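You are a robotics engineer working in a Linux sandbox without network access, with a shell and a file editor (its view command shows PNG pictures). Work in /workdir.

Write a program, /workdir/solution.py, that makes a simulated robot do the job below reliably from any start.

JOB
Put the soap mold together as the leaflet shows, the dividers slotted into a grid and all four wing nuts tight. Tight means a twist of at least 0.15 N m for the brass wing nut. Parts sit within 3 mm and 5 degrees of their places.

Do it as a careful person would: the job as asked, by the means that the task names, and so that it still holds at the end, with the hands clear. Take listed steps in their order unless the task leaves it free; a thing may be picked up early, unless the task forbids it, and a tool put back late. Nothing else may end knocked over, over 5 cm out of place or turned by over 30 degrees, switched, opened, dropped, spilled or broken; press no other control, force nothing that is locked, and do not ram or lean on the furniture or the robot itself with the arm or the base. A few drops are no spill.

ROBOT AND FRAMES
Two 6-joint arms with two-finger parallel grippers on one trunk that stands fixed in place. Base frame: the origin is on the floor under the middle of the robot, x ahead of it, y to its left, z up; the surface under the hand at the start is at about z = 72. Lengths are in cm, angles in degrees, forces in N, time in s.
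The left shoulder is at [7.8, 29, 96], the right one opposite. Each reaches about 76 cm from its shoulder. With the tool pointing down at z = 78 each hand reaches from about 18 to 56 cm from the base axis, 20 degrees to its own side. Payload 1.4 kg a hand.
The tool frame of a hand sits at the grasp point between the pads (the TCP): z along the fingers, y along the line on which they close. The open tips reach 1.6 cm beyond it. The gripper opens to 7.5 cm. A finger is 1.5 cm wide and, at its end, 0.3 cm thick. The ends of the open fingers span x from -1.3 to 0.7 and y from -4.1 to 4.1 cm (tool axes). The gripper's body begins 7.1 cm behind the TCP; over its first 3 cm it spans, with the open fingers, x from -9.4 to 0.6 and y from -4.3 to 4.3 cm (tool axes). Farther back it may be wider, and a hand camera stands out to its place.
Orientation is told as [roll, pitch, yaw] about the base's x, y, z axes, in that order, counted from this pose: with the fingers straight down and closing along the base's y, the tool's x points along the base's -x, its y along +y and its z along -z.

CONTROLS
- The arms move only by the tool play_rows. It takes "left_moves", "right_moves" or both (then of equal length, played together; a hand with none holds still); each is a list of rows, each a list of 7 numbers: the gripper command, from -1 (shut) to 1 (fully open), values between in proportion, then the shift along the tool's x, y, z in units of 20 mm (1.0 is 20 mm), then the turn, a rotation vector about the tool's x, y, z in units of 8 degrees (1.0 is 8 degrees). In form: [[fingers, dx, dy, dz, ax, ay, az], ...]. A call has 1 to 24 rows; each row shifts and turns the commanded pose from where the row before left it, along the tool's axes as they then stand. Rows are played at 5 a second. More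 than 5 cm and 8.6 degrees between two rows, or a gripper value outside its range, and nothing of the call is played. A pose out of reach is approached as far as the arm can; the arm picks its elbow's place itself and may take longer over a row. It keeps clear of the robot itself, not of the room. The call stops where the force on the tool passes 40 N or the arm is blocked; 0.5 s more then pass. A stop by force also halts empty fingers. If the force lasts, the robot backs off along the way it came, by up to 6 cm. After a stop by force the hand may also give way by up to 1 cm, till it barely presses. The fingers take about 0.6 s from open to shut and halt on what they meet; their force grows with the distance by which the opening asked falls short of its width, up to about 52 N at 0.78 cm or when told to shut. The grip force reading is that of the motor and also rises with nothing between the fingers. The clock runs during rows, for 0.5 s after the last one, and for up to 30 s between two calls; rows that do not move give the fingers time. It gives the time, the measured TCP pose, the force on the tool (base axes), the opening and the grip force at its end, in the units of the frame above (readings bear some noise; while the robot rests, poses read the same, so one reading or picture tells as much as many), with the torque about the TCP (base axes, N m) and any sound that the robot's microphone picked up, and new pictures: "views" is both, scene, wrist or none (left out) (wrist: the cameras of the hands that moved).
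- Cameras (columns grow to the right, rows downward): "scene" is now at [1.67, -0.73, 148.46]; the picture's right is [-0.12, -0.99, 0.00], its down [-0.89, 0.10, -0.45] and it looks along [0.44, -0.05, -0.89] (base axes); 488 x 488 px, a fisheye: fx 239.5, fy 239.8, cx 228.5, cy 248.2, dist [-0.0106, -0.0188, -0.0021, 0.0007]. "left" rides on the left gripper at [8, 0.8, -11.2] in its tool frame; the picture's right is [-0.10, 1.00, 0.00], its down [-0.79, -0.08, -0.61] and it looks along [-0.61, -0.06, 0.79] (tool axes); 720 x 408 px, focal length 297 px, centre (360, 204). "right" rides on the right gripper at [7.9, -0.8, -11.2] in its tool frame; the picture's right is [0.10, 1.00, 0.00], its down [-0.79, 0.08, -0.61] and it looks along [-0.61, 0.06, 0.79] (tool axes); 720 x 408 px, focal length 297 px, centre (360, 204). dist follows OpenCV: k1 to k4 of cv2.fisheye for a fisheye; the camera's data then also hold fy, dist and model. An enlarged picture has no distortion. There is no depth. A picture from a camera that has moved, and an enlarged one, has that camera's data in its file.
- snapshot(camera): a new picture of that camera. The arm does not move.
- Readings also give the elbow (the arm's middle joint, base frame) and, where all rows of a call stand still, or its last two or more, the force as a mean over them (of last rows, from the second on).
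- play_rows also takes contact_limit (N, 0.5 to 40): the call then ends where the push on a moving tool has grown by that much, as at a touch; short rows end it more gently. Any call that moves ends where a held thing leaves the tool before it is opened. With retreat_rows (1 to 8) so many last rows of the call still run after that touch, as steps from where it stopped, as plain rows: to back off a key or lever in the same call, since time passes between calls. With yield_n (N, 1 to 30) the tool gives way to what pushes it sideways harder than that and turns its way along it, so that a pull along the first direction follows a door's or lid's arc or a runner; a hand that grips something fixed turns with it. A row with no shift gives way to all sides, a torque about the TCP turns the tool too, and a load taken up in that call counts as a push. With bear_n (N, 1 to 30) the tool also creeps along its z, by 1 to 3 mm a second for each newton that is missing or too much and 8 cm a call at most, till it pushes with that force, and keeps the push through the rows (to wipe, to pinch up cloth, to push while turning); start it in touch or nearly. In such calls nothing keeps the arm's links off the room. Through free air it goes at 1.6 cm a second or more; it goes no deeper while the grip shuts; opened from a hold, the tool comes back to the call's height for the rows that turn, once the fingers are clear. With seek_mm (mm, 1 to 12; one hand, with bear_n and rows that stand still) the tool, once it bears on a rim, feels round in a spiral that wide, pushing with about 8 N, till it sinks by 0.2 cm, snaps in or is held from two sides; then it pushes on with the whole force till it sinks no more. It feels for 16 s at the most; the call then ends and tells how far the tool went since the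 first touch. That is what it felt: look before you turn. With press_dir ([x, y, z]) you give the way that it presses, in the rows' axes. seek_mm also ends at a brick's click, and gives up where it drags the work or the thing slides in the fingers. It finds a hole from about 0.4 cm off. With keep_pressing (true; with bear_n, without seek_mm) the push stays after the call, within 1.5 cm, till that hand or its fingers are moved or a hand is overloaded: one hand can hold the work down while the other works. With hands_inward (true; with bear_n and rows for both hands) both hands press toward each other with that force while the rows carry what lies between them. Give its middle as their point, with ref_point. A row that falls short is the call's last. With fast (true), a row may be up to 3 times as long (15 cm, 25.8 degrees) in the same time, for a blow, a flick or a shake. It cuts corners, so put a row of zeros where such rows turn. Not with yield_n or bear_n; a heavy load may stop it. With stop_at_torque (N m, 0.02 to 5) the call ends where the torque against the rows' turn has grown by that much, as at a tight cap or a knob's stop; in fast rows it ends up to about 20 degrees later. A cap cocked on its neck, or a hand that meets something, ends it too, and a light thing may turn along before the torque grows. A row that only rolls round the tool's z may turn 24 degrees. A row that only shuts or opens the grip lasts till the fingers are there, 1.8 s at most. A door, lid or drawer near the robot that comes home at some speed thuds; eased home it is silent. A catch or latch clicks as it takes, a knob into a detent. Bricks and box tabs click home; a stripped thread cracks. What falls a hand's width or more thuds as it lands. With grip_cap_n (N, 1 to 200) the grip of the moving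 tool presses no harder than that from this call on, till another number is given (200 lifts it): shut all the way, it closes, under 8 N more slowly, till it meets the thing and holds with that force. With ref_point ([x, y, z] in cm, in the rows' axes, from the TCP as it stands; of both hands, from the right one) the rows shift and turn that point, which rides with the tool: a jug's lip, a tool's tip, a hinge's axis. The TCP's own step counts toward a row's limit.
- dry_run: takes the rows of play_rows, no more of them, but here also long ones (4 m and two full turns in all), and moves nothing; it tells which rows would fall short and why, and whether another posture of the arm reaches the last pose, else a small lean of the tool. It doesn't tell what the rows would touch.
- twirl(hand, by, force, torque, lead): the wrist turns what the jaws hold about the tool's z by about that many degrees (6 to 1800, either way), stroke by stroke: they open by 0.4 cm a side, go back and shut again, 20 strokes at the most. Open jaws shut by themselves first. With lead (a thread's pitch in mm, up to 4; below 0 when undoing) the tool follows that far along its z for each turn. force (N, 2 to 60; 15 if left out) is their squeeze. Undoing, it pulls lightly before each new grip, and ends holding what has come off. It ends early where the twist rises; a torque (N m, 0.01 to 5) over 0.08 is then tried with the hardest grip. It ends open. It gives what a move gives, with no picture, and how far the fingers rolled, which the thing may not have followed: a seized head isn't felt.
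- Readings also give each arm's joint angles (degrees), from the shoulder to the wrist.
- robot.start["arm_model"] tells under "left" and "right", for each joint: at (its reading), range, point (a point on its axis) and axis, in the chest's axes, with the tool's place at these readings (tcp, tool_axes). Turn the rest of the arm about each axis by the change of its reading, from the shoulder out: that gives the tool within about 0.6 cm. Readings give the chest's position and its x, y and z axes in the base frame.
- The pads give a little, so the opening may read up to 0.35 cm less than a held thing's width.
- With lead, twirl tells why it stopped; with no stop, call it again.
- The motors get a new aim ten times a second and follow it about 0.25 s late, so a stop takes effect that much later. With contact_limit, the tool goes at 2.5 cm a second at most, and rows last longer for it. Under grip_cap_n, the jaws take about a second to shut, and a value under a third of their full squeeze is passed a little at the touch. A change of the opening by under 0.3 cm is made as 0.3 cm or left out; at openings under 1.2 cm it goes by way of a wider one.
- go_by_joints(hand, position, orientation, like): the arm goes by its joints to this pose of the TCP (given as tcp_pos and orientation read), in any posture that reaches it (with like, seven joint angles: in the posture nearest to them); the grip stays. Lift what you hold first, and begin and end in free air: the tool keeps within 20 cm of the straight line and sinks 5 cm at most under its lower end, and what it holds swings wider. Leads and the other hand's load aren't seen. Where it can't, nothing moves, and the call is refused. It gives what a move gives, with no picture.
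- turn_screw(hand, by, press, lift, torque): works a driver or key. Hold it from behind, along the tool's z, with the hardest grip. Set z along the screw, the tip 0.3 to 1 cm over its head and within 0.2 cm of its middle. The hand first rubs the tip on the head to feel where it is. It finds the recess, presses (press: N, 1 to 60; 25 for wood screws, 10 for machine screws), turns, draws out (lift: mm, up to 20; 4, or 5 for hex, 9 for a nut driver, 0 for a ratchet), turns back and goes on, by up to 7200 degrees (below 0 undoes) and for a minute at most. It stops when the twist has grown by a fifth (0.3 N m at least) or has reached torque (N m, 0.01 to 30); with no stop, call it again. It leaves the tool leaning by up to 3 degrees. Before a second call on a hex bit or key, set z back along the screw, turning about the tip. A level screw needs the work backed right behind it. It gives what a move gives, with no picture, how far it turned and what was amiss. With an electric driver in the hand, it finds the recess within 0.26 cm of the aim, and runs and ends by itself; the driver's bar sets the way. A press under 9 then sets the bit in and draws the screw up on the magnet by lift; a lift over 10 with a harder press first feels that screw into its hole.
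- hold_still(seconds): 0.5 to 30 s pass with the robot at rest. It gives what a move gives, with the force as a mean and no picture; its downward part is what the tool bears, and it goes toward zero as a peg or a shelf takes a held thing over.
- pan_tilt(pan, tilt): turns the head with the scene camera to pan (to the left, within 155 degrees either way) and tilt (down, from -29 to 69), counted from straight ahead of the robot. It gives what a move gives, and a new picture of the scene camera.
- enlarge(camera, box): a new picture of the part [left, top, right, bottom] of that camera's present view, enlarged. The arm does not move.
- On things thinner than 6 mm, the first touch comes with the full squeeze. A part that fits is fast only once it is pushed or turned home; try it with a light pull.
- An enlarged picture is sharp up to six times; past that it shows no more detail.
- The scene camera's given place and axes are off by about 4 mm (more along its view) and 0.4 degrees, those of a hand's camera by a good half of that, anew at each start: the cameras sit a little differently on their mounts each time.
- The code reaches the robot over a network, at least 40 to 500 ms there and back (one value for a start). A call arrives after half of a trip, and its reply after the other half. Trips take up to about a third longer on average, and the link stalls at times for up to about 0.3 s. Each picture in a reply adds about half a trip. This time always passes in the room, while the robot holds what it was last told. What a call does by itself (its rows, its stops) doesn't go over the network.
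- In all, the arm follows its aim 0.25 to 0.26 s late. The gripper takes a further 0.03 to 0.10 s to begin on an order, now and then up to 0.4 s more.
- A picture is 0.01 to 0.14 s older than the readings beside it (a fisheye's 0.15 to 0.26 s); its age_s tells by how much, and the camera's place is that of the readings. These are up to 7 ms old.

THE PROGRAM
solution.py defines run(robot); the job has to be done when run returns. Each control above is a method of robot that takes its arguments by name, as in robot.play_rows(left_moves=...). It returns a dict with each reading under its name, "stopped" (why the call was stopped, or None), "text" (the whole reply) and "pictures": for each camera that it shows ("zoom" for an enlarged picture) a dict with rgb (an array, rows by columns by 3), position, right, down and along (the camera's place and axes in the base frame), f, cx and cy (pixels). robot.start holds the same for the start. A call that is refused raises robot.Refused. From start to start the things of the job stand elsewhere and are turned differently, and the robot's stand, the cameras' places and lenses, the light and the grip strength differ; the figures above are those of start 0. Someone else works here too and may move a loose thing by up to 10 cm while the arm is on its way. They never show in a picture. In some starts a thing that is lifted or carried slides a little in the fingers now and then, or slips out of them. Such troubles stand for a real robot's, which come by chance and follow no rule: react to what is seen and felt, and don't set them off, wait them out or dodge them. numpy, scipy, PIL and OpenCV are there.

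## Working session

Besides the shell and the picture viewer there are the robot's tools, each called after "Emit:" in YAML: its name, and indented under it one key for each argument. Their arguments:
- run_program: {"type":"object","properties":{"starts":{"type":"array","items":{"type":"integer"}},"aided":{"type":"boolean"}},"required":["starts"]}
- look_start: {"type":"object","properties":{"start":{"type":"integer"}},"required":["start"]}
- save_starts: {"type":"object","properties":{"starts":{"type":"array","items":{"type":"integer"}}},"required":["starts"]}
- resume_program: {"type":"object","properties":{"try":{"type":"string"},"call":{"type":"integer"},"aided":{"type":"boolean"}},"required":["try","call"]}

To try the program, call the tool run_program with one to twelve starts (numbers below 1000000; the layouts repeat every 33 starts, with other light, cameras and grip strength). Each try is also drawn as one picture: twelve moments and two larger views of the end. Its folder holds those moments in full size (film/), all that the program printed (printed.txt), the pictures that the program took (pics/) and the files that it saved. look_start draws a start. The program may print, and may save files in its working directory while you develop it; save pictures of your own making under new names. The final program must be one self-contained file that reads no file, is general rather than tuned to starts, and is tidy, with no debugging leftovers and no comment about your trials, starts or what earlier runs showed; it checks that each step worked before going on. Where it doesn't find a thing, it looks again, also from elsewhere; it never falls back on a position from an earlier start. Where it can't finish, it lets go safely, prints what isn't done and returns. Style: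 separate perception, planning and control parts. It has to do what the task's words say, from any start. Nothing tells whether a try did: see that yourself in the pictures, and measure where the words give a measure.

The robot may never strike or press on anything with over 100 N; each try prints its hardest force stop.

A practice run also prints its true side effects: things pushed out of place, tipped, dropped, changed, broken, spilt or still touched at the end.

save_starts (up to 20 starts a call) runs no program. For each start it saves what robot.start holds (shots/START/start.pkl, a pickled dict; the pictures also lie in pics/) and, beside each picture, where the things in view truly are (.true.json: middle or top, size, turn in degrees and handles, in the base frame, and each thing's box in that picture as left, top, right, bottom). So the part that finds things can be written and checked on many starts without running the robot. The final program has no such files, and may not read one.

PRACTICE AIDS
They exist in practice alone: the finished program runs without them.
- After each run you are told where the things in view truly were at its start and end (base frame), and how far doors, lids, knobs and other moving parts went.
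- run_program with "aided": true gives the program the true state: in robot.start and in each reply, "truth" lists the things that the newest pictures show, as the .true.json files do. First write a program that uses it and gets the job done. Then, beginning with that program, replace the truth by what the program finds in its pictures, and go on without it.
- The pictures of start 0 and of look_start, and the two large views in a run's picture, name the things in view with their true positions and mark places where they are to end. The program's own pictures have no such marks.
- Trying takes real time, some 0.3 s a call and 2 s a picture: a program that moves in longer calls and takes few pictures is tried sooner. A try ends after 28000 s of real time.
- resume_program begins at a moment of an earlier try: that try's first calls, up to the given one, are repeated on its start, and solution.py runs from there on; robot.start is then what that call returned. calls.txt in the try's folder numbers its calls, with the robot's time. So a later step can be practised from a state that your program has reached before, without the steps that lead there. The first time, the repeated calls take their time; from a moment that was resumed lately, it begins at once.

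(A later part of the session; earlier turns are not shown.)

```bash
cd /workdir; ls; wc -l dev/src/*; cat dev/src/i_job*
```

```text
__pycache__
dev
pics
runs
shots
solution.py
start0
   110 dev/src/a_geometry.py
   214 dev/src/b_models.py
   364 dev/src/c_vision.py
   365 dev/src/c_vision2.py
   136 dev/src/c_vision3.py
   147 dev/src/d_arm.py
   910 dev/src/e_plan.py
   279 dev/src/f_control.py
    68 dev/src/g_calib.py
   688 dev/src/h_skills.py
   340 dev/src/i_job.py
  3621 total
# ======================================================================================
# The job
# ======================================================================================

ORDER = ("long wall", "short wall", "white divider", "green divider", "bar", "nut")     # as the leaflet shows


class Job:
    """Puts the mold together step by step; a step that goes wrong is looked into and tried again."""

    def __init__(self, robot):
        self.rig = Rig(robot)
        self.arms = self.rig.arms
        self.bench = self.hands = None
        self.pick = None                  # the last pick that was begun
        self.false_leads = []             # things as they were believed to be, but were not found by the hand
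        self.missed = []                  # parts as they were last known, before they went missing
        self.mishaps = Trouble, robot.Refused, ValueError, LookupError, ArithmeticError

    def run(self):
        try:
            self.get_bearings()
        except self.mishaps as mishap:
            print(f"Looking again, because {mishap}.")
            self.get_bearings()
        self.bring_base_near()
        for kind in ORDER:
            self.persist(lambda: self.fit_next(kind), 12 + 14 * len(seats_of(kind)))
        self.bench.tight = self.bench.tight[-1:]
        self.persist(lambda: self.fit_next("nut"), 30)
        for arm in self.arms:
            self.hands.park(arm)

    def persist(self, step, tries):
        """Repeats a step till it tells that it has nothing left to do, and recovers from what goes wrong."""
        trouble, in_a_row = None, 0
        for _ in range(tries):
            try:
                if trouble:
                    self.recover(trouble)
                    trouble = None
                if not step():
                    return
                in_a_row = 0
            except self.mishaps as mishap:
                report("TROUBLE", mishap, [(f.name, f.lineno) for f in __import__("traceback").extract_tb(mishap.__traceback__)][-4:] if not isinstance(mishap, Trouble) else "")
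                print(f"Setback at {self.rig.reply['time']:.0f} s: {mishap}.")
                trouble = trouble if isinstance(trouble, Astray) and not isinstance(mishap, Astray) else mishap
                in_a_row += 1
                if in_a_row > 11:
                    break
        raise Trouble(str(trouble or "a step makes no headway"))

    # ---- finding things ----

    def get_bearings(self):
        """Finds the kit, learns the arms' errors from it, and checks each find with the hand cameras."""
        rig = self.rig
        rig.follow({arm: spaced(arm.side, [arm.joints, posture(PARKED, arm.side)], 3.5) for arm in self.arms})
        things = []
        for pan in (0, 12, -12):
            rig.aim_head(pan)
            views = rig.overview()
            rig.tint = rig.tint + balance(views)
            things = survey(views)
            if sum(lacking(things).values()) < 4 and "base" not in lacking(things):
                break
        hand_views = calibrate(rig, things, views)
        rated = qualities(hand_views, things)
        report("survey", dict(lacking(things)), [(b.kind[:7], round(q, 2)) for b, q in rated.items() if q < 0.4])
        things = [body for group in rigid_groups(things) for body in group
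                  if min(rated.get(member, 1) for member in group) > LEAST_QUALITY]
        if rig.pan:
            rig.aim_head(0)
        for outlook in [[view] for view in hand_views] + [views]:
            if lacking(things):
                found = survey(outlook, things)
                if found: report("found", [(b.kind, b.position) for b in found])   # DEV
                things += self.borne_out(found, things, hand_views + views)
        if "base" in lacking(things):
            raise Trouble("the mold's base is not to be seen")
        self.bench = Bench(things)
        self.hands = Hands(rig, self.bench)
        if lacking(things).keys() - {"leaflet"}:
            self.search()
        save_state(rig, self.bench, "calibrated")

    @staticmethod
    def borne_out(found, known, views):
        """Those of some new finds that views from several places bear out, fitted to them."""
        kept = []
        for group in rigid_groups(found):
            targets = [body for body in group if body.kind not in ROUGH_KINDS] or group
            if fit(views, targets, resting_freedoms(group, 0.3, 2), known + found, gap=5.0).quality() > 0.3:
                kept += group
        return kept

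    def outlooks(self):
        """Views of the table from one place after another: from the head, then from the hands."""
        for arm in self.arms:
            self.hands.park(arm)
        yield self.rig.overview()
        for place, arm in itertools.product([PARKED] + LOOKOUTS, self.arms):
            self.hands.travel(arm, arm.model.tool(posture(place, arm.side)))
            self.hands.look(arm)
            yield self.hands.views

    def bias(self, body):
        """A find is likelier near where a thing went missing, and less so where the hand has found nothing."""
        away = min([length(body.position - other.position) for other in self.missed if other.kind == body.kind], default=0)
        doubts = sum(lead.kind == body.kind and length(lead.position - body.position) < 1.5 for lead in self.false_leads)
        return -0.003 * np.clip(away - 12, 0, 25) - 0.03 * doubts

    def take_stock(self, views, suspect):
        """Checks all things against new views; gives the parts that are gone, and the groups that have moved."""
        bench, missed, moved = self.bench, [], []
        rated = qualities(views, bench.things)
        for group in bench.groups():
            doubted = [body for body in group if body.kind in HANDLING and body not in bench.fitted
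                       and (body is suspect or rated.get(body, 1) < 0.2) and all(arm.load is not body for arm in self.arms)]
            worth = np.mean([rated[body] for body in group if body in rated] or [1])
            if group[0].kind in HANDLING or worth >= (0.35 if suspect in group else 0.2):
                missed += doubted
            elif not find_moved(views, group, bench.things):
                missed += doubted
                moved += [group] * (group[0] is bench.base)
        report("lost", [(b.kind, round(rated.get(b, -1), 2)) for b in missed], [g[0].kind for g in moved])
        bench.things[:] = [body for body in bench.things if body not in missed]
        return missed, moved

    def find_fallen(self, table, lost):
        """Looks from three sides at the likeliest places for a part, however it lies; gives it in a list if found."""
        kind, near, known, terrain, visited = lost.kind, lost.position, self.bench.things, self.bench.terrain(), []
        evidence = [Evidence(view, kind, known, table) for view in table.views]
        places = [pose[:3, 3] for pose in likely_poses(evidence, kind, terrain, near)]
        for place in places[:1] + [np.r_[near[:2], TABLE_Z + 3]] + places[1:]:
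            if len(visited) < 3 and all(length(place - other) > 7 for other in visited):
                visited.append(place)
                views = self.hands.look_round(place)
                quality, body = identify_fallen(views, kind, known, table, terrain, place)
                report("  fallen", place, round(quality, 2), body and (body.position, body.pose[2, :3], short(true_of(body))))
                if quality > 0.35:
                    if kind.endswith("wall"):
                        face_grooves(views, body, known, 0.15)
                        if body.pose[2, 2] < 0.5 and body.pose[:3, 0] @ lost.pose[:3, 0] < 0:
                            body.pose = body.pose @ END_OVER_END
                    return [body]
        return []

    def search(self, suspect=None):
        """Checks all things against new pictures, and looks for those that are not where they were."""
        bench = self.bench

        def add(finds):
            for body in finds:
                body.setbacks = [setback for old in self.missed if overlap(old, body) > 0 for setback in old.setbacks]
                bench.things.append(body)
                report("found", number, body.kind, body.position, body.pose[2, 2].round(1))

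        for number, views in enumerate(self.outlooks()):
            table = TableMap(views)
            if number == 0:
                missed, moved = self.take_stock(views, suspect)
                self.missed += missed
                for body in self.missed[::-1]:
                    if body.kind != "nut" and body.kind in lacking(bench.things):
                        add(self.find_fallen(table, body))
            else:
                moved = [group for group in moved if not find_moved(views, group, bench.things)]
            for kind, count in lacking(bench.things).items():
                if kind.endswith("rack"):
                    add(find_rack(table, kind, bench.things))
                elif kind in HANDLING and kind in KIT:
                    add(find_parts(table, kind, bench.things, count, self.bias))
            self.missed = [body for body in self.missed if body.kind in lacking(bench.things)]
            if not moved and not lacking(bench.things).keys() - {"leaflet"}:
                return
        if moved:
            raise Trouble("the mold is not to be found")

    def recover(self, trouble):
        """Gets the hands clear after a step has gone wrong, and looks anew where things may have moved."""
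        if self.pick:
            self.pick.body.setbacks.append((self.pick.arm, self.pick.grasp))
        for arm in self.arms:
            self.get_clear(arm)
            if arm.load and not arm.load.kind.endswith("divider") and len(arm.load.setbacks) % 2 == 0 \
                    and (arm.load.kind == "nut" or from_top(inverse(arm.hold))):
                self.put_aside(arm)
        if isinstance(trouble, Astray):
            body = trouble.body
            if self.may_be_on_stud(body):
                self.bench.put_on_stud(body, height_on_stud(body))
            self.false_leads.append(Body(body.kind, body.pose))
            if body.kind != "nut" or body not in self.bench.fitted:
                self.search(body)

    def may_be_on_stud(self, body):
        """A nut that was lost at a free stud is first looked for there."""
        stud = self.bench.nearest_stud(body.position)
        return body.kind == "nut" and length(stud - body.position) < 2.5 and not any(
            other.kind == "nut" and length(other.position - stud) < 1 for other in self.bench.fitted + self.false_leads)

    def put_aside(self, arm):
        """Sets a hand's load down where it is best taken again."""
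        route = self.route(arm.load, self.bench.base.pose, None, [grown(footprint(self.bench.base), 3)])
        self.hands.set_down(arm, route.aside(arm).pose)

    def get_clear(self, arm):
        """Raises a hand from what it is at."""
        if not arm.load and arm.opening < arm.width + 0.1 < 3.0:
            self.hands.let_go(arm, arm.width + 1.2)
        if arm.tool[2, 3] < 86:
            self.hands.back_off(arm)

    # ---- moving parts ----

    def route(self, body, base_pose, later=None, keep_free=()):
        """The route to any free seat; nuts go to the far studs first, which only one arm reaches."""
        seats = self.bench.free_seats(body.kind, base_pose)
        if body.kind == "nut":
            seats = [seat for seat in seats if seat[0][0, 3] > base_pose[0, 3]] or seats
        return Route(self.arms, body, sum(seats, []), self.bench.terrain(body), later, keep_free)

    def move(self, routes):
        """Takes the part with the cheapest route one move further: into the mold, or to a better place or grasp."""
        hands, pick = self.hands, None
        arm = next((arm for arm in self.arms if arm.load), None)
        if arm:
            route = next(route for route in routes if route.body is arm.load)
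        else:
            (cost, pick), route = min(((route.pick(), route) for route in routes), key=lambda option: option[0][0])
            report("plan", route.kind, round(cost, 2), route.body.position)
            cost += 2.0 * len(route.body.setbacks)
            if cost > 9:
                rival, drag = min((route.drag() for route in routes), key=lambda option: option[0])
                report("  or drag", round(rival, 2))
                if rival < cost:
                    self.pick = None
                    return hands.drag(drag)
            if pick is None:
                raise Astray(route.body, "cannot be taken where it seems to be")
            arm, self.pick = pick.arm, pick
            if not hands.take(pick):
                return
        move = route.move(arm)
        if move.purpose != "fit" and not (pick and pick.skewed and route.kind == "nut"):
            match = hands.look(arm, close=arm.load.position if route.kind == "nut" else None)   # BARE
            report("  held", round(match.quality(arm.load), 2), pick and tw(pick.grasp, inverse(arm.hold)), short(true_of(arm.load)))
            move = route.move(arm)
        if move.purpose == "pass":
            hands.hand_over(arm, move.pose, move.grasp)
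        elif move.purpose == "rest":
            hands.set_down(arm, move.pose)
            report("  true", short(true_of(route.body)))
        elif route.kind == "nut":
            hands.start_nut(arm, move.pose)
        else:
            hands.fit_in(arm, move.pose)
        if move.purpose == "fit": report("FITTED", route.kind, short(true_of(route.body))); save_state(self.rig, self.bench, route.kind.replace(" ", "_"))   # DEV
        self.pick = None

    def bring_base_near(self):
        """Clears a way for the base and draws it to where the hands reach all of it."""
        bench = self.bench
        goal = base_goal(self.arms, bench.things, bench.base)

        def step():
            nonlocal goal
            if any(body.kind not in BURDENS for body in in_the_way(bench.things, bench.base, goal)):
                goal = base_goal(self.arms, bench.things, bench.base)
            blocking = [arm.load for arm in self.arms if arm.load] \
                or [body for body in in_the_way(bench.things, bench.base, goal) if body.kind in BURDENS]
            if blocking:
                future = Body("base", goal)
                later = Terrain([future] + [b for b in bench.things if b is not bench.base and b not in blocking])
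                keep_free = [grown(corridor(bench.base, goal), 2), grown(footprint(future), 4.5)]
                self.move([self.route(body, goal, later, keep_free) for body in blocking])
                return True
            if length(bench.base.position - goal[:3, 3]) < 3 and base_place_cost(self.arms, bench.base.pose) \
                    < base_place_cost(self.arms, goal) + 2:
                return False
            self.hands.draw_base(goal)
            return True

        self.persist(step, 50)
        save_state(self.rig, bench, "drawn")

    def fit_next(self, kind):
        """Makes one move toward having all parts of a kind in place; tells False once they are."""
        bench = self.bench
        if not any(arm.load for arm in self.arms) and self.tighten_next():
            return True
        if not bench.free_seats(kind):
            return False
        if not bench.loose(kind):
            self.search()
        if not bench.loose(kind):
            raise Trouble(f"a {kind} is not to be found")
        keep_free = [grown(footprint(bench.base), 3)]
        self.move([self.route(body, bench.base.pose, None, keep_free) for body in bench.loose(kind)])
        return True

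    def tighten_next(self):
        """Tightens a nut that is on its stud and not known to be tight; tells False if there is none."""
        for nut in self.bench.fitted:
            if nut.kind == "nut" and nut not in self.bench.tight:
                arm = min(self.arms, key=lambda arm: stroke_cost(arm, nut.position)
                          + 0.5 * (length(arm.tool[:3, 3] - nut.position) > 4))
                self.hands.tighten(arm, nut)
                self.bench.tight.append(nut)
                report("TIGHT", short(true_of(nut))); save_state(self.rig, self.bench, "tight")   # DEV
                return True
        return False

    # ---- ending early ----

    def give_up(self, trouble):
        """Puts down what is held, takes the hands away and tells what is not done."""
        for arm in self.arms if self.hands else ():
            try:
                self.get_clear(arm)
                if arm.load:
                    self.put_aside(arm)
                self.hands.park(arm)
            except self.mishaps as further:
                print("While letting go:", further)
        left = [f"{len(self.bench.free_seats(kind))} x {kind}" for kind in ORDER
                if self.bench.free_seats(kind)] if self.bench else ["all parts"]
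        slack = 4 - len(self.bench.tight) if self.bench else 4
        print(f"Not done, because {trouble}. Still to fit: {', '.join(left) or 'nothing'}; nuts not tight: {slack}.")


def run(robot):
    job = Job(robot)
    try:
        job.run()
        print("The mold is together and all four wing nuts are tight.")
    except job.mishaps as trouble:
        job.give_up(trouble)
```

```bash
cd /workdir; cat dev/src/h_skills* | head -420
```

```text
# ======================================================================================
# Control: taking, setting down and fitting parts
# ======================================================================================

HOVER = 0.5                  # how high a part is held over what it is to go into
TAPS, TAPS_PER_LOOK = 48, 8
THREAD = 0.1                 # the studs' pitch
THREAD_START = 0.55          # how high a nut is over its seat once its thread has taken
TIGHT = 0.26                 # the twist, in N m, at which a nut is left
WING_ROOM = 5.4              # an opening at which the fingers pass round a nut's wings


class Astray(Trouble):
    """A thing is not where it was believed to be."""

    def __init__(self, body, what):
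        super().__init__(f"the {body.kind} {what}")
        self.body = body


class Bench:
    """What is known of the things on the table."""

    def __init__(self, things):
        self.things, self.fitted, self.tight = things, [], []
        self.base = next(body for body in things if body.kind == "base")

    def groups(self):
        """Bodies that move together."""
        mold = [self.base] + self.fitted
        return [mold] + rigid_groups([body for body in self.things if body not in mold])

    def loose(self, kind):
        return [body for body in self.things if body.kind == kind and body not in self.fitted]

    def free_seats(self, kind, base_pose=None):
        base_pose = self.base.pose if base_pose is None else base_pose
        taken = [apply(inverse(self.base.pose), body.position) for body in self.fitted if body.kind == kind]
        return [[base_pose @ pose for pose in seat] for seat in seats_of(kind)
                if all(length(seat[0][:2, 3] - place[:2]) > 1.5 for place in taken)]

    def nearest_stud(self, point):
        """Where a nut sits on the stud that is nearest to a point."""
        return min((apply(self.base.pose, seat[0][:3, 3]) for seat in seats_of("nut")), key=lambda place: length(place - point))

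    def put_on_stud(self, nut, height):
        """Notes that a nut is on the stud nearest to it, at about a height over its seat."""
        nut.pose = flat(*self.nearest_stud(nut.position) + Z * np.clip(height, 0, THREAD_START), yaw_of(nut.pose))
        if nut not in self.fitted:
            self.fitted.append(nut)

    def terrain(self, *without):
        return Terrain([body for body in self.things if body not in without])


def clamped(hold, kind):
    """A part's pose in the tool's axes once the jaws have centred it and turned it square to themselves.

    If the part is the same either way up, the side that the hand comes from is its top.
    """
    if kind in REVERSIBLE and hold[2, 2] > 0.5:
        hold = hold @ END_OVER_END
    normal = hold[:3, 2 if pinches(inverse(hold)) else 1]
    aim = Y * np.sign(normal[1])
    hold = twisted(hold, np.r_[0, 0, 0, unit(np.cross(normal, aim)) * angle_between(normal, aim)], GRIP_POINT)
    return shifted(hold, -Y * apply(hold, Z * HUB_HEIGHT / 2 * (kind == "nut"))[1])


def play_of(load, tool, eye):
    """How a part may be off in the fingers. A nut is too small to show how far it is from the camera."""
    if load.kind == "nut":
        sight = tool_axes(apply(load.pose, Z) - eye, tool[:3, 1])
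        return np.hstack([spread_of((0.25, 0.04, 0), 0, sight), spread_of(0, (2, 3, 5), tool[:3, :3])])
    shift, pitch = (0.15, 1.2) if load.kind == "green divider" else (0.3, 3.0)
    return spread_of((shift, 0.04, shift), (0.4, pitch, 0.4), tool[:3, :3])


def feet(body, pose=None):
    """The two ends of a part's lower edge."""
    reach = 0.0 if body.kind == "nut" else body.shape.high[0] - 1.0
    return apply(body.pose if pose is None else pose, [(x, 0, body.shape.low[2]) for x in both(reach)])


class Hands:
    """The robot's ways of handling parts, each checked by sight and by feel."""

    def __init__(self, rig, bench):
        self.rig, self.bench = rig, bench
        self.views = []                   # the pictures of the last look

    # ---- looking ----

    def look(self, arm, unsure=None, slack=(0.4, 3), wide=None, close=None):
        """Fits the hand, its load and the things near it to new pictures.

        A body that is unsure may be off by the slack, in cm and degrees. Wide is a point to show with the head
        camera too, close one to enlarge.
        """
        if arm.stretched:
            self.rig.pause(1.0)
        trim, hold, arm.trim = arm.trim, arm.hold, np.eye(4)
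        if arm.load:
            arm.take_hold(arm.load, arm.settled_hold)
        self.views = [self.rig.hand_view(arm)] + ([self.rig.close_view(arm, close, 7)] if close is not None else [])
        riders = len(self.views)
        if wide is not None:
            self.views.append(self.rig.head_view_of(wide, 36))
        hand = Body("robot", arm.tool, PALM)
        movers = [hand] + self.views + self.bench.things
        before, outcomes = [mover.pose for mover in movers], []
        for doubt in (1, 3):
            set_poses(movers, before)
            match = self._match(arm, hand, riders, unsure, slack, doubt)
            qualities = [match.quality(*some) for some in ([], [arm.load], [unsure]) if match.expected(*some) > 10] or [0]
            outcomes.append((np.mean(qualities) / doubt ** 0.15, match, [mover.pose for mover in movers]))
            if min(qualities) > 0.4:
                break
        _, match, poses = max(outcomes, key=lambda outcome: outcome[0])
        if match.quality() > 0.15:
            set_poses(movers, poses)
            trim = hand.pose @ inverse(arm.model.tool(arm.true_joints))
            hold = inverse(hand.pose) @ arm.load.pose if arm.load else None
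        else:
            set_poses(movers, before)
        arm.trim, arm.hold = trim, hold
        if arm.load:
            slide = twist_between(arm.settled_hold, hold)
            if length(slide[:3]) > 0.4 or length(slide[3:]) > 4 * DEG:
                arm.take_hold(arm.load, hold)
        return match

    def _match(self, arm, hand, riders, unsure, slack, doubt):
        """Fits first the hand to the things round it, then its load, then all together.

        The first views ride on the hand. They say little about their own distance, which is left to the arm's model.
        """
        views, things, load = self.views, self.bench.things, [arm.load] if arm.load else []
        groups = [[body for body in group if body is not arm.load] for group in self.bench.groups()]
        groups = [group for group in groups
                  if any(b.kind not in ROUGH_KINDS and length(b.position - hand.position) < 32 for b in group)]
        targets = [body for group in groups for body in group if body.kind not in ROUGH_KINDS]
        sight = tool_axes(hand.position - views[0].eye, hand.pose[:3, 1])
        main = [Freedom(views[:riders] + [hand] + load, hand.position, doubt * spread_of((0.25, 0.25, 0.03), 0.5, sight))]
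        main += [freedom for group in groups if unsure in group for freedom in resting_freedoms(group, *slack)]
        main += [Freedom([view], view.eye, spread_of(0.15, 0.15)) for view in views[riders:]]
        others = [sliding(group, 0.15, 4 if group[0].kind == "nut" else 0.5) for group in groups if unsure not in group]
        fit(views, targets, main, things, searches=2 + (doubt > 1), gap=6.0)
        if load:
            main.append(Freedom(load, apply(hand.pose, GRIP_POINT),
                                play_of(arm.load, hand.pose, views[0].eye) * doubt ** 0.7))
            fit(views, load, main[-1:], things, searches=2, gap=4.0)
        return fit(views, load + targets, main + others, things, searches=0, gap=5.0)

    def look_round(self, point):
        """Views of a place from the head and from two more sides."""
        views = []
        for _ in range(2):
            eyes = [view.eye for view in views] or [self.rig.fisheye["position"]]
            arm, tool = viewpoint([arm for arm in self.rig.arms if not arm.load], self.bench.terrain(), point, eyes)
            arm.opening = FULL_OPENING
            if not views:
                self.park(arm)
                self.park(self.other(arm))
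                views.append(self.rig.head_view_of(point, 44))
            self.travel(arm, tool)
            self.look(arm)
            views.append(self.views[0])
        return views

    def inspect(self, arm, body):
        """Finds out just how a body near the hand rests on the table."""
        believed, things = body.pose, self.bench.things
        if body.kind == "nut":
            quality = self.look(arm, body, (0.4, 10), close=body.position).quality(body)
            if quality < 0.4:
                others = [other for other in things if other is not body]
                spot = brass_near(self.views, apply(believed, 0.85 * Z), others)
                rival, nut = identify_nut(self.views, spot, others, 0.3)
                report("  identify", round(rival, 2), nut.pose[2, 2].round(2), nut.position - believed[:3, 3])
                if rival > quality:
                    quality, body.pose = rival, nut.pose
        else:
            quality = self.look(arm, body, (0.4, 2.5), wide=body.position).quality(body)
            group = next(group for group in self.bench.groups() if body in group)
            if quality > 0.6 * LEAST_QUALITY and find_lengthwise(self.views, group, body, things):
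                report("  lengthwise", round(quality, 2), body.position - believed[:3, 3])
                quality = self.look(arm, body, (0.4, 2.5), wide=body.position).quality(body)
        report("  inspect", round(quality, 2))
        if quality < LEAST_QUALITY:
            body.pose = believed
            raise Astray(body, "is not where it was")
        if body.kind.endswith("wall"):
            face_grooves(self.views, body, things)

    # ---- moving ----

    def _check(self, arm, done):
        if arm.load and (arm.width < 0.12 or "left the tool" in (self.rig.stop or "")):
            body, arm.load, arm.hold = arm.load, None, None
            raise Astray(body, "has slipped out of the fingers")
        if not done:
            raise Trouble(f"the {arm.hand} arm was stopped: {self.rig.stop}")

    def line(self, arm, *goals, **options):
        self._check(arm, self.rig.line(arm, *goals, **options))

    def other(self, arm):
        return next(other for other in self.rig.arms if other is not arm)

    def _fly(self, arm, joints):
        other = self.other(arm)
        obstacles = [body for body in self.bench.things if body is not arm.load]
        if not other.parked:
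            obstacles += gripper_bodies(other.tool, other.width) + other.links()[-1:]
        for _ in range(3):
            legs = way_through_air(arm, Terrain(obstacles), joints)
            path = [step for leg, pace in zip(legs, (2.0, 3.0, 2.0)) if np.abs(leg[-1] - leg[0]).max() > 0.002
                    for step in spaced(arm.side, leg, pace)]
            done = not path or self.rig.follow({arm: path})
            if self.rig.stop != OUT_OF_REACH:
                break
        self._check(arm, done)

    def park(self, arm):
        if not arm.parked:
            arm.trim = np.eye(4)
            self._fly(arm, posture(PARKED, arm.side))

    def travel(self, arm, tool, alone=True):
        """Takes a hand through the air to a pose, with the other arm out of the way."""
        if alone:
            self.park(self.other(arm))
        if length(arm.tool[:3, 3] - tool[:3, 3]) > 8:
            arm.trim = np.eye(4)
        self._fly(arm, arm.joints_for(tool))

    def back_off(self, arm, distance=3.5):
        """Draws the hand up from where it is: leaning toward its own axis, or also tilting, as far as the reach asks."""
        goals = [shifted(arm.tool, distance * unit(Z - lean * arm.tool[:3, 2])) for lean in (0.5, 1, 3)]
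        straight = [goal for goal in goals if joint_margin(arm.joints_for(goal)) > 1 * DEG]
        done = bool(straight) and self.rig.line(arm, straight[0])
        if not straight or self.rig.stop == OUT_OF_REACH:
            done = self.rig.follow({arm: spaced(arm.side, [arm.joints, nearest_joints(arm, goals[0])], 1.5)})
        self._check(arm, done)

    def let_go(self, arm, opening):
        arm.load = arm.hold = None
        self.rig.set_opening([arm], opening)

    # ---- taking and setting down ----

    def take(self, pick):
        """Takes a body and lifts it a little. Tells False if a look has shown that the pick must be planned anew."""
        arm, body, rig = pick.arm, pick.body, self.rig
        arm.opening = pick.opening
        self.travel(arm, pick.before(pick.tool))
        planned, small = level_pose(body), body.kind == "nut"
        self.inspect(arm, body)
        report("take", arm.hand, body.kind, tw(planned, body.pose), "skew", pick.skew / DEG)
        change = twist_between(planned, level_pose(body))
        if length(change[:3]) > 1.0 or length(change[3:]) > 12 * DEG:
            return False
        tool = pick.tool
        thin = body.kind.endswith("divider") and pinches(pick.grasp)
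        self.line(arm, pick.before(tool), shifted(tool, Z * (0.15 if small else 0.4 if thin else 0)), pace=1.0)
        if thin:
            self.touch_down(arm, tool, 1.5)
        if small:
            rig.settle(arm, tool, FINGER_TIP, [0.12, 0.25, 0.07] + [2 * DEG] * 3, 4)
        report("  down", (inverse(tool) @ arm.tool)[:3, 3], tw(tool, arm.tool)[2:])
        if pick.skew.any() or body.fallen:
            rig.set_opening([arm], 0, grip_cap_n=6)
        rig.set_opening([arm], 0, grip_cap_n=200)
        report("  shut", arm.width, (inverse(tool) @ arm.tool)[:3, 3])
        surplus = 0 if pick.skewed else arm.width - grip_width(body.kind, pick.grasp)
        if arm.width < 0.12 or not -0.4 < surplus < (0.05 if small else 0.4):
            self.let_go(arm, pick.opening)
            self.back_off(arm)
            raise Astray(body, "did not come to sit well in the fingers")
        turned = twisted(body.pose, np.r_[0, 0, 0, pick.skew], apply(tool, GRIP_POINT))
        arm.take_hold(body, clamped(inverse(arm.tool) @ turned, body.kind))
        self.line(arm, shifted(arm.tool, Z * 2.0), pace=0.8)
        return True

    def touch_down(self, arm, tool, newtons=4.0):
        """Lowers the hand past a pose till it stays behind its command; tells whether it or its load has met something."""
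        press = min(arm.press_depth(newtons), 0.5)
        for depth in press + np.array([0.1, 0.35, 0.6, 0.85]):
            self.line(arm, shifted(tool, -Z * depth), pace=0.3, free=False)
            report("  touch", round(depth, 2), round(arm.tool[2, 3] - tool[2, 3], 2), self.rig.reply[arm.hand + "_ft_force"])
            if arm.tool[2, 3] - (tool[2, 3] - depth) > max(0.6 * press, 0.2):
                return True
        return False

    def set_down(self, arm, rest):
        """Sets the load down on the table and finds out how it has come to rest."""
        body, grasp = arm.load, inverse(arm.hold)
        tool = resting_tools(body.kind, rest[None], grasp[None])[0, 0]
        self.travel(arm, shifted(tool, Z * 2.0))
        self.line(arm, shifted(tool, Z * 0.4), pace=0.8)
        self.touch_down(arm, tool)
        report("  set", tw(tool, arm.tool))
        landed = body.pose
        if pinches(grasp) and rest[2, 2] > 0.9:
            self.let_go(arm, arm.width + 0.7)
            away = -unit(tool[:3, 2] * (1, 1, 0))
            self.line(arm, shifted(arm.tool, 2.0 * away + 0.3 * Z), pace=0.4, free=False)
        else:
            self.let_go(arm, min(arm.width + 2.0, FULL_OPENING))
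        self.back_off(arm)
        body.pose = shifted(rest, (landed[:3, 3] - rest[:3, 3]) * (1, 1, 0))
        planned = body.pose   # DEV
        self.inspect(arm, body)
        report("  lies", tw(planned, body.pose))
        if abs(body.pose[2, 2] - rest[2, 2]) > 0.7:
            body.bad_rests.append(rest[:3, 3])

    def drag(self, drag):
        """Draws a body along with the fingertips and finds out how it has come to rest."""
        arm, body, start = drag.arm, drag.body, drag.body.position
        arm.opening = 3.0
        self.travel(arm, Pick.before(shifted(drag.tool, Z * 1.5)))
        self.inspect(arm, body)
        report("drag", arm.hand, body.kind, body.position - start, drag.shift, tool_degrees(drag.tool[:3, :3]), short(true_of(body)))
        if length(body.position - start) > 1.5:
            return
        tool = shifted(drag.tool, body.position - start)
        body.setbacks.append((arm, inverse(body.pose) @ tool))
        self.rig.set_opening([arm], drag.opening)
        self.line(arm, shifted(tool, Z * 2.5), shifted(tool, Z * 0.5), pace=0.8)
        self.touch_down(arm, tool, 2.5)
        pressed = shifted(tool, Z * (arm.tool[2, 3] - tool[2, 3] - arm.press_depth(3.0)))
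        self.line(arm, pressed, shifted(pressed, drag.shift), pace=0.5, free=False)
        report("  dragged", tw(shifted(tool, drag.shift), arm.tool), self.rig.reply[arm.hand + "_ft_force"])
        body.pose = shifted(body.pose, drag.shift)
        self.back_off(arm)
        self.rig.set_opening([arm], 3.0)
        self.inspect(arm, body)
        report("  now", body.position - start, short(true_of(body)))
        if length(body.position - start) > 1.5:
            body.setbacks = []

    def withdraw(self, arm, width):
        """Opens the fingers round a part that the other hand holds, and draws them back along their length."""
        self.let_go(arm, min(width + Meetings.PLAY, FULL_OPENING))
        self.line(arm, arm.tool @ frame(-Z * Meetings.BACK), pace=1.0)

    def hand_over(self, giver, pose, grasp):
        """Holds the load out at a pose, where the other hand takes it with a grasp, unless it has slid on the way."""
        body, hold, taker = giver.load, giver.hold, self.other(giver)
        self.travel(giver, pose @ inverse(hold))
        quality = self.look(giver, wide=body.position).quality(body)   # BARE
        slide = twist_between(hold, giver.hold)
        report("hand over", giver.hand, round(quality, 2), tw(hold, giver.hold), grasp[:3, 3], grasp[:3, 2], short(true_of(body)))
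        if length(slide[:3]) > 1.0 or length(slide[3:]) > 8 * DEG:
            return
        width = float(grip_width(body.kind, grasp))
        taker.opening = min(width + Meetings.PLAY, FULL_OPENING)
        self.travel(taker, body.pose @ grasp @ frame(-Z * Meetings.BACK), alone=False)
        self._check(giver, True)
        try:
            self.line(taker, body.pose @ grasp, pace=0.8)
            self.rig.set_opening([taker], 0)
            report("  taken", taker.width, giver.width, tw(body.pose @ grasp, taker.tool))
            self._check(giver, True)
            if abs(taker.width - width) > 0.4:
                raise Trouble(f"the {taker.hand} hand did not close well on the {body.kind}")
        except Trouble:
            self.withdraw(taker, width)
            raise
        giver.load = None
        taker.take_hold(body, clamped(inverse(taker.tool) @ body.pose, body.kind))
        self.withdraw(giver, giver.width)
        self.park(giver)
        self._check(taker, True)
        quality = self.look(taker, wide=body.position).quality(body)   # BARE
        report("  has it", round(quality, 2), tw(grasp, inverse(taker.hold)), short(true_of(body)))
        if body.kind.endswith("wall") and face_grooves(self.views, body, self.bench.things, 0.15):
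            taker.take_hold(body, inverse(taker.tool) @ body.pose)

    # ---- drawing the base ----

    def draw_base(self, goal):
        """Draws the base to a goal with both hands on its near studs."""
        rig, base = self.rig, self.bench.base
        grasps = {arm: stud_grasp(arm, self.bench.terrain(base), base, goal)[1] for arm in rig.arms}
        for arm in rig.arms:
            self.park(arm)
        for arm, grasp in grasps.items():
            arm.opening = 2.6
            self.travel(arm, shifted(base.pose @ grasp, Z * 5), alone=False)
            if self.look(arm, base, (0.3, 1)).quality(base) < LEAST_QUALITY:
                raise Astray(base, "is not where it was")
        for arm, grasp in grasps.items():
            self.line(arm, shifted(base.pose @ grasp, Z * 4.5), base.pose @ grasp, pace=1.2)
        rig.set_opening(rig.arms, 0, grip_cap_n=200)
        report("studs", [arm.width for arm in rig.arms])
        if min(arm.width for arm in rig.arms) > 0.2:
            holds = {arm: inverse(base.pose) @ arm.tool for arm in rig.arms}
            aim = base.pose
            for _ in range(3):
                start, aim = aim, twisted(aim, twist_between(base.pose, goal), aim[:3, 3])
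                count = int(length(aim[:3, 3] - start[:3, 3]) / 1.0) + 2
                poses = np.array([blend(start, aim, share) for share in np.linspace(0, 1, count)[1:]])
                paths = {arm: arm.joints_for(poses @ holds[arm]) for arm in rig.arms}
                good = min(np.cumprod((joint_margin(path) > 0) & (body_margin(np.nan_to_num(path), arm.side) > 0)).sum()
                           for arm, path in paths.items())
                if good == 0 or not rig.follow({arm: list(path[:good]) for arm, path in paths.items()}, free=False):
                    break
                studs = [apply(arm.tool @ inverse(holds[arm]), (-STUD_X, arm.side * STUD_Y, STUD_TOP - 3)) for arm in rig.arms]
                yaw = np.arctan2(*(studs[0] - studs[1])[1::-1]) - np.pi / 2
                base.pose = flat(*np.mean(studs, 0)[:2], TABLE_Z, yaw) @ frame(X * STUD_X)
                if good < len(poses) or length(base.position - goal[:3, 3]) < 0.6:
                    break
            rig.follow({arm: [arm.joints] for arm in rig.arms}, free=False)
        rig.set_opening(rig.arms, 2.6)
        for arm in rig.arms:
            self.line(arm, shifted(arm.tool, Z * 5.5))
        planned = base.pose   # DEV
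        match = self.look(rig.arms[0], base, (0.4, 1), wide=base.position)   # BARE
```

```bash
cd /workdir; sed -n 420,700p dev/src/h_skills.py
```

```text
        match = self.look(rig.arms[0], base, (0.4, 1), wide=base.position)   # BARE
        report("base", round(match.quality(base), 2), tw(planned, base.pose), tw(goal, base.pose))

    # ---- fitting ----

    def over(self, seat, height, offset=(0, 0)):
        """The pose at a height over a seat that is given in the base's axes."""
        return shifted(self.bench.base.pose @ seat, np.r_[offset, height])

    def height_over(self, body, seat):
        """How high the higher end of a part is over its seat."""
        return float((feet(body) - feet(body, self.over(seat, 0)))[:, 2].max())

    def align(self, arm, seat, height):
        """Brings the load near a place over its seat and finds out just where it is."""
        body, base = arm.load, self.bench.base
        for _ in range(4):
            match = self.look(arm, base, (0.2, 0.5), wide=0.6 * body.position + 0.4 * base.position,
                              close=body.position if body.kind == "nut" else None)
            miss = feet(body) - feet(body, self.over(seat, height))
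            report("  align", round(match.quality(body), 2), round(match.quality(base), 2), miss.ravel(), tw(inverse(arm.hold), self.grasp)[[0, 2, 4]], truth_miss(self, arm), arm.joints[2] / DEG // 1)
            if match.quality(base, *self.bench.fitted) < LEAST_QUALITY:
                raise Astray(base, "is not where it was")
            if match.quality(body) < 0.6 * LEAST_QUALITY:
                raise Trouble(f"the {body.kind} does not sit in the fingers as it should")
            if body.kind.endswith("wall") and face_grooves(self.views, body, self.bench.things, 0.4):
                arm.take_hold(body, inverse(arm.tool) @ body.pose)
                raise Trouble(f"the {body.kind} faces the wrong way")
            if np.abs(miss).max() < 0.8:
                return
            self.line(arm, self.over(seat, height) @ inverse(arm.hold), pace=0.8)

    def tap(self, arm, seat, level, search):
        """Lifts the load just clear of a level at which it meets the mold and lowers it; tells if it has gone in."""
        body, aim = arm.load, search.aim()
        enough, lever = 0.22 if body.kind == "nut" else 0.55, body.shape.high[0] - 1.0
        tool = self.over(seat, level + aim[2], aim[:2]) @ flat(0, 0, 0, aim[3] / lever) @ inverse(arm.hold)
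        way = [shifted(arm.tool, Z * max(tool[2, 3] + HOVER - arm.tool[2, 3], 0))]
        self._check(arm, self.rig.land(arm, way + [shifted(tool, Z * HOVER * share) for share in (1, 1, 0.5, 0)], 2.0))
        ends = feet(body) - feet(body, self.over(seat, level))
        landing = np.r_[ends.mean(0), (ends[1] - ends[0]) @ body.pose[:3, 1] / 2]
        for newtons, least in ((2.5, 0.12), (3.0, 0.3), (3.0, 0.45), (0, np.inf)):
            sunk = level + search.height - self.height_over(body, seat)
            if not least < sunk < enough:
                break
            self._check(arm, self.rig.press(arm, newtons))
        report("  tap", sunk > enough, aim + search.drift, search.drift, landing, round(sunk, 2), truth_miss(self, arm))
        search.last = aim, landing
        if sunk < enough:
            search.missed()
        return sunk >= enough

    def enter(self, arm, seat):
        """Taps about over a seat till the load goes in; gives how much higher than believed the seat is felt to be.

        A green divider goes in twice: with its own slots, and then into those of the white ones.
        """
        kind = arm.load.kind
        levels = [HANDLING[kind].level] + [DIVIDER_HEIGHT / 2] * (kind == "green divider")
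        self.grasp = inverse(arm.hold)   # DEV
        self.travel(arm, self.over(seat, levels[0] + 1.1) @ inverse(arm.hold))
        self.align(arm, seat, levels[0] + 0.8)
        search = SeatSearch(unit(arm.tool[:3, 3] - self.views[0].eye), kind != "nut")
        for number in range(1, TAPS):
            if not self.tap(arm, seat, levels[0], search):
                if number % TAPS_PER_LOOK == 0:
                    self.lower(arm, seat, levels[0] + search.height + 0.8)
                    self.align(arm, seat, levels[0] + search.height + 0.8)
            elif len(levels) > 1:
                levels.pop(0)
                self.lower(arm, seat, levels[0] + search.height + HOVER + 0.2)
            elif kind != "nut" or self.catch_thread(arm, seat):
                return search.height
            else:
                search.missed()
        self.lower(arm, seat, HANDLING[kind].level + 1.3)
        raise Trouble(f"the {kind} does not go into its seat")

    def lower(self, arm, seat, height, wiggle=0.0):
        """Lowers the load to a height over its seat; with a wiggle, it also leads it round in circles there."""
        goal, angles = self.over(seat, height), np.linspace(0, 4 * np.pi, 17)
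        sizes = wiggle * np.sin(angles / 4) ** 0.5 if wiggle else []
        poses = [goal] + [goal @ flat(size * np.cos(angle), size * np.sin(angle), 0, 0.1 * size * np.sin(1.5 * angle))
                          for size, angle in zip(sizes, angles)]
        tools = np.array(poses) @ inverse(arm.hold)
        path = self.rig.line_path(arm, tools[:1], 0.6) + list(arm.joints_for(tools)[1:])
        self._check(arm, self.rig.follow({arm: path}, free=False))

    def push_home(self, arm, seat):
        """Lowers a load that has gone in onto its seat; where it sticks, it is eased and tried again."""
        body, top = arm.load, HANDLING[arm.load.kind].level
        for wiggle, enough in ((0, 0.35), (0, 0.35), (0.4, 0.9), (0.7, 0.9), (0.7, 0.9), (1.0, 0.9)):
            self.lower(arm, seat, max(self.height_over(body, seat) - 2.0, -0.4) if wiggle else -0.4, wiggle)
            height = self.height_over(body, seat)
            report("  home", wiggle, (feet(body) - feet(body, self.over(seat, 0))).ravel(), self.rig.reply[arm.hand + "_ft_force"], truth_miss(self, arm))
            if height < enough:
                return True
            if not wiggle:
                self.lower(arm, seat, min(height + 0.5, top - 0.5))
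        return False

    def sight_in_mold(self, arm, body):
        """A copy of a fitted part as new pictures show it: as high and as turned as believed, unless they deny it."""
        bench, small = self.bench, body.kind == "nut"
        others = [other for other in bench.things if other is not body]
        for again in (False, True):
            if again:
                self.travel(arm, shifted(arm.tool, Z * 4 + Y * 5 * arm.side))
            match = self.look(arm, bench.base, (0.2, 0.5), wide=None if small and not again else bench.base.position,
                              close=body.position if small else None)
            if match.quality(bench.base, *bench.fitted) < LEAST_QUALITY:
                raise Astray(bench.base, "is not where it was")
            rated = []
            for spin, rise in itertools.product(np.arange(0, 180, 22.5) * DEG if small else [0], (0, 0.3)):
                seen = Body(body.kind, body.pose @ flat(0, 0, 0, spin))
                spread = spread_of((0.03, 0.03, 0.03 + rise), (0, 0, 8) if small else (0, 0.1 + 4 * rise, 0), body.pose[:3, :3])
                quality = fit(self.views, [seen], [Freedom([seen], seen.position, spread)], others, 2, 3.0).quality()
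                rated.append((quality - 0.4 * rise - 0.04 * np.sin(spin), seen))
            quality, seen = max(rated, key=lambda pair: pair[0])
            report("  seen", np.array([q for q, b in rated]).reshape(-1, 2).max(1), round(seen.position[2] - body.position[2], 2), round(wrap(2 * (yaw_of(seen.pose) - yaw_of(body.pose))) / 2 / DEG), small and true_of(body) and round(wrap(2 * (yaw_of(seen.pose) - true_of(body)["yaw"] * DEG)) / 2 / DEG))
            if quality > (1 if small else 0.6) * LEAST_QUALITY:
                return seen
        bench.fitted.remove(body)
        raise Astray(body, "has not stayed in the mold")

    def fit_in(self, arm, goal):
        """Lowers the load into its seat, lets go of it and checks that it sits there."""
        body, seat = arm.load, inverse(self.bench.base.pose) @ goal
        felt = shifted(seat, Z * self.enter(arm, seat))
        for _ in range(3):
            if not self.push_home(arm, felt):
                self.lower(arm, felt, HANDLING[body.kind].level + 1.3)
                raise Trouble(f"the {body.kind} sticks on the way to its seat")
            grasp = inverse(arm.hold)
            self.let_go(arm, arm.width + 1.2)
            body.pose = self.over(seat, 0)
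            self.bench.fitted.append(body)
            self.back_off(arm)
            seen = self.sight_in_mold(arm, body)
            if self.height_over(seen, seat) < 0.3:
                return
            self.travel(arm, shifted(seen.pose @ grasp, Z * 3))
            self.line(arm, seen.pose @ grasp, pace=0.8)
            self.grip(arm, body, seen.pose)
            self.bench.fitted.remove(body)
            felt = seat
        raise Trouble(f"the {body.kind} does not stay down in its seat")

    def grip(self, arm, body, pose):
        """Shuts the fingers on a part in the mold."""
        self.rig.set_opening([arm], 0)
        if not abs(arm.width - HANDLING[body.kind].thickness) < 0.28:
            self.let_go(arm, HANDLING[body.kind].thickness + 1.2)
            raise Trouble(f"the fingers did not close well on the {body.kind} in the mold")
        arm.take_hold(body, clamped(inverse(arm.tool) @ pose, body.kind))

    # ---- screwing ----

    def wind(self, arm, axis, angle, newtons=0.0, step=7.5 * DEG, **options):
        """Turns the hand about an upright axis, bearing down a little; tells whether the twist has stopped it."""
        shares = np.linspace(0, 1, int(abs(angle) / step) + 2)[1:]
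        path = arm.joints_for(np.array([twisted(arm.tool, np.r_[0, 0, 0, Z * angle * share], axis) for share in shares]))
        if joint_margin(path).min() < -1 * DEG:
            raise Trouble(f"the {arm.hand} arm cannot turn round the stud")
        commands = [command + Chain(joints, arm.side).bend(-Z * newtons)
                    for command, joints in zip(arm.commands_along(path), path)]
        done = self.rig.send({arm: commands}, **options)
        resisted = "torque grew" in (self.rig.stop or "")
        self._check(arm, done or resisted)
        return resisted

    def catch_thread(self, arm, seat):
        """Gives a nut on a stud's tip half a turn, and tries with a light pull whether its thread has taken."""
        nut, axis = arm.load, self.over(seat, 0)[:3, 3]
        start = yaw_of(arm.tool)
        cocked = self.wind(arm, axis, -190 * DEG, newtons=2.0, stop_at_torque=0.2)
        low = nut.position[2]
        if not cocked:
            self._check(arm, self.rig.press(arm, -max(4.0, 0.9 / Chain(arm.joints, arm.side).give(Z))))
        report("  catch", cocked, round(low - axis[2], 2), round(nut.position[2] - low, 2), truth_miss(self, arm))
        if not cocked and nut.position[2] - low < 0.3:
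            self.rig.follow({arm: [arm.joints]}, free=False)
            return True
        self.wind(arm, axis, (start - yaw_of(arm.tool)) % (2 * np.pi), newtons=-1.0)
        self.lower(arm, seat, HANDLING["nut"].level + 0.8)
        return False

    def swing_to(self, arm, nut, tool):
        """Brings the open hand to a nut's stud, and turns it about the stud till it is turned as in a pose."""
        arm.opening = WING_ROOM
        if length((arm.tool[:3, 3] - tool[:3, 3]) * (1, 1, 0.4)) > 2.0:
            self.travel(arm, shifted(tool, Z * 2.8))
        wrist = arm.joints_for(tool)[5] - arm.joints[5]
        angle = wrist + (yaw_of(tool) - yaw_of(arm.tool) - wrist + np.pi) % (2 * np.pi) - np.pi
        if abs(angle) > 4 * DEG:
            self.wind(arm, nut.position, angle)

    def sight_nut(self, arm, nut):
        """Finds out how a nut stands on its stud; gives its height over its seat."""
        nut.pose = self.sight_in_mold(arm, nut).pose
        height = height_on_stud(nut)
        self.bench.put_on_stud(nut, height)
        return height

    def feel_bar(self, arm, nut):
        """Sets a fingertip on the bar beside a nut; gives how much higher the hand is than its arm's model says."""
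        self.swing_to(arm, nut, bar_touch(arm, nut, self.bench.base))
        self.sight_nut(arm, nut)
        tool = bar_touch(arm, nut, self.bench.base)
        self.line(arm, shifted(tool, Z * 0.6), pace=0.8)
        if not self.touch_down(arm, tool, 2.5):
            raise Trouble("a bar is not felt where it is seen")
        error = TABLE_Z + NUT_SEAT - lowest_corner(arm.model.tool(arm.true_joints))[2]
        report("  bar felt", round(error, 2), round(TABLE_Z + NUT_SEAT - lowest_corner(arm.tool)[2], 2))
        self.line(arm, shifted(arm.tool, Z * 0.7), pace=0.8)
        return error

    def regrip(self, arm, nut, error, look):
        """Takes a nut on its stud by the hub, with the wrist wound back; gives the turn that a stroke can make.

        The hand's height goes by the felt error of its arm's model, since its camera says little about it.
        """
        self.swing_to(arm, nut, next_stroke(arm, nut)[0])
        if look:
            self.sight_nut(arm, nut)
            self.swing_to(arm, nut, next_stroke(arm, nut)[0])
        arm.trim = shifted(arm.trim, Z * (arm.model.tool(arm.true_joints)[2, 3] + error - arm.tool[2, 3]))
        tool, angle = next_stroke(arm, nut)
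        if length(arm.tool[:3, 3] - tool[:3, 3]) > 1.0:
            self.line(arm, tool, pace=0.8)
        self.rig.settle(arm, tool, FINGER_TIP, [0.15, 0.2, 0.08] + [2 * DEG] * 3, 4)
        if look: report("  grips at", round(lowest_corner(arm.tool)[2] - TABLE_Z - NUT_SEAT, 2), round(height_on_stud(nut), 2))   # DEV
        self.grip(arm, nut, nut.pose)
        return angle

    def release_nut(self, arm, nut, height):
        """Lets go of a nut that is on a stud, at about a height over its seat."""
        self.let_go(arm, WING_ROOM)
        self.bench.put_on_stud(nut, height)

    def start_nut(self, arm, goal):
        """Brings the held nut onto a stud's thread."""
        self.enter(arm, inverse(self.bench.base.pose) @ goal)
        self.release_nut(arm, arm.load, THREAD_START)

    def stroke(self, arm, nut, angle):
        """Turns a held nut down by an angle and lets go; tells whether it has resisted, and again when tried slowly."""
        axis, height, yaw = nut.position.copy(), height_on_stud(nut), yaw_of(arm.tool)
        try:
            return self.wind(arm, axis, angle, stop_at_torque=TIGHT) \
                and self.wind(arm, axis, -16 * DEG, step=1.5 * DEG, stop_at_torque=TIGHT)
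        except Astray:
            raise Trouble("the fingers have slid off a nut on its stud") from None
        finally:
            turned = (yaw - yaw_of(arm.tool) + 0.2) % (2 * np.pi) - 0.2
            self.release_nut(arm, nut, height - THREAD * turned / (2 * np.pi))

    def tighten(self, arm, nut):
        """Turns a nut down by half turns till it is tight, and checks that it sits on its bar."""
        error = self.feel_bar(arm, nut)
        for number in range(24):
            if self.stroke(arm, nut, self.regrip(arm, nut, error, look=number % 4 == 0)):
                report("  stroke", number, true_of(nut) and true_of(nut)["foot_top_z"])
                self.back_off(arm, 2.5)
                if self.sight_nut(arm, nut) > 0.3:
                    raise Trouble("a nut binds before it is down on its bar")
                return
        raise Trouble("a nut does not come tight")
```

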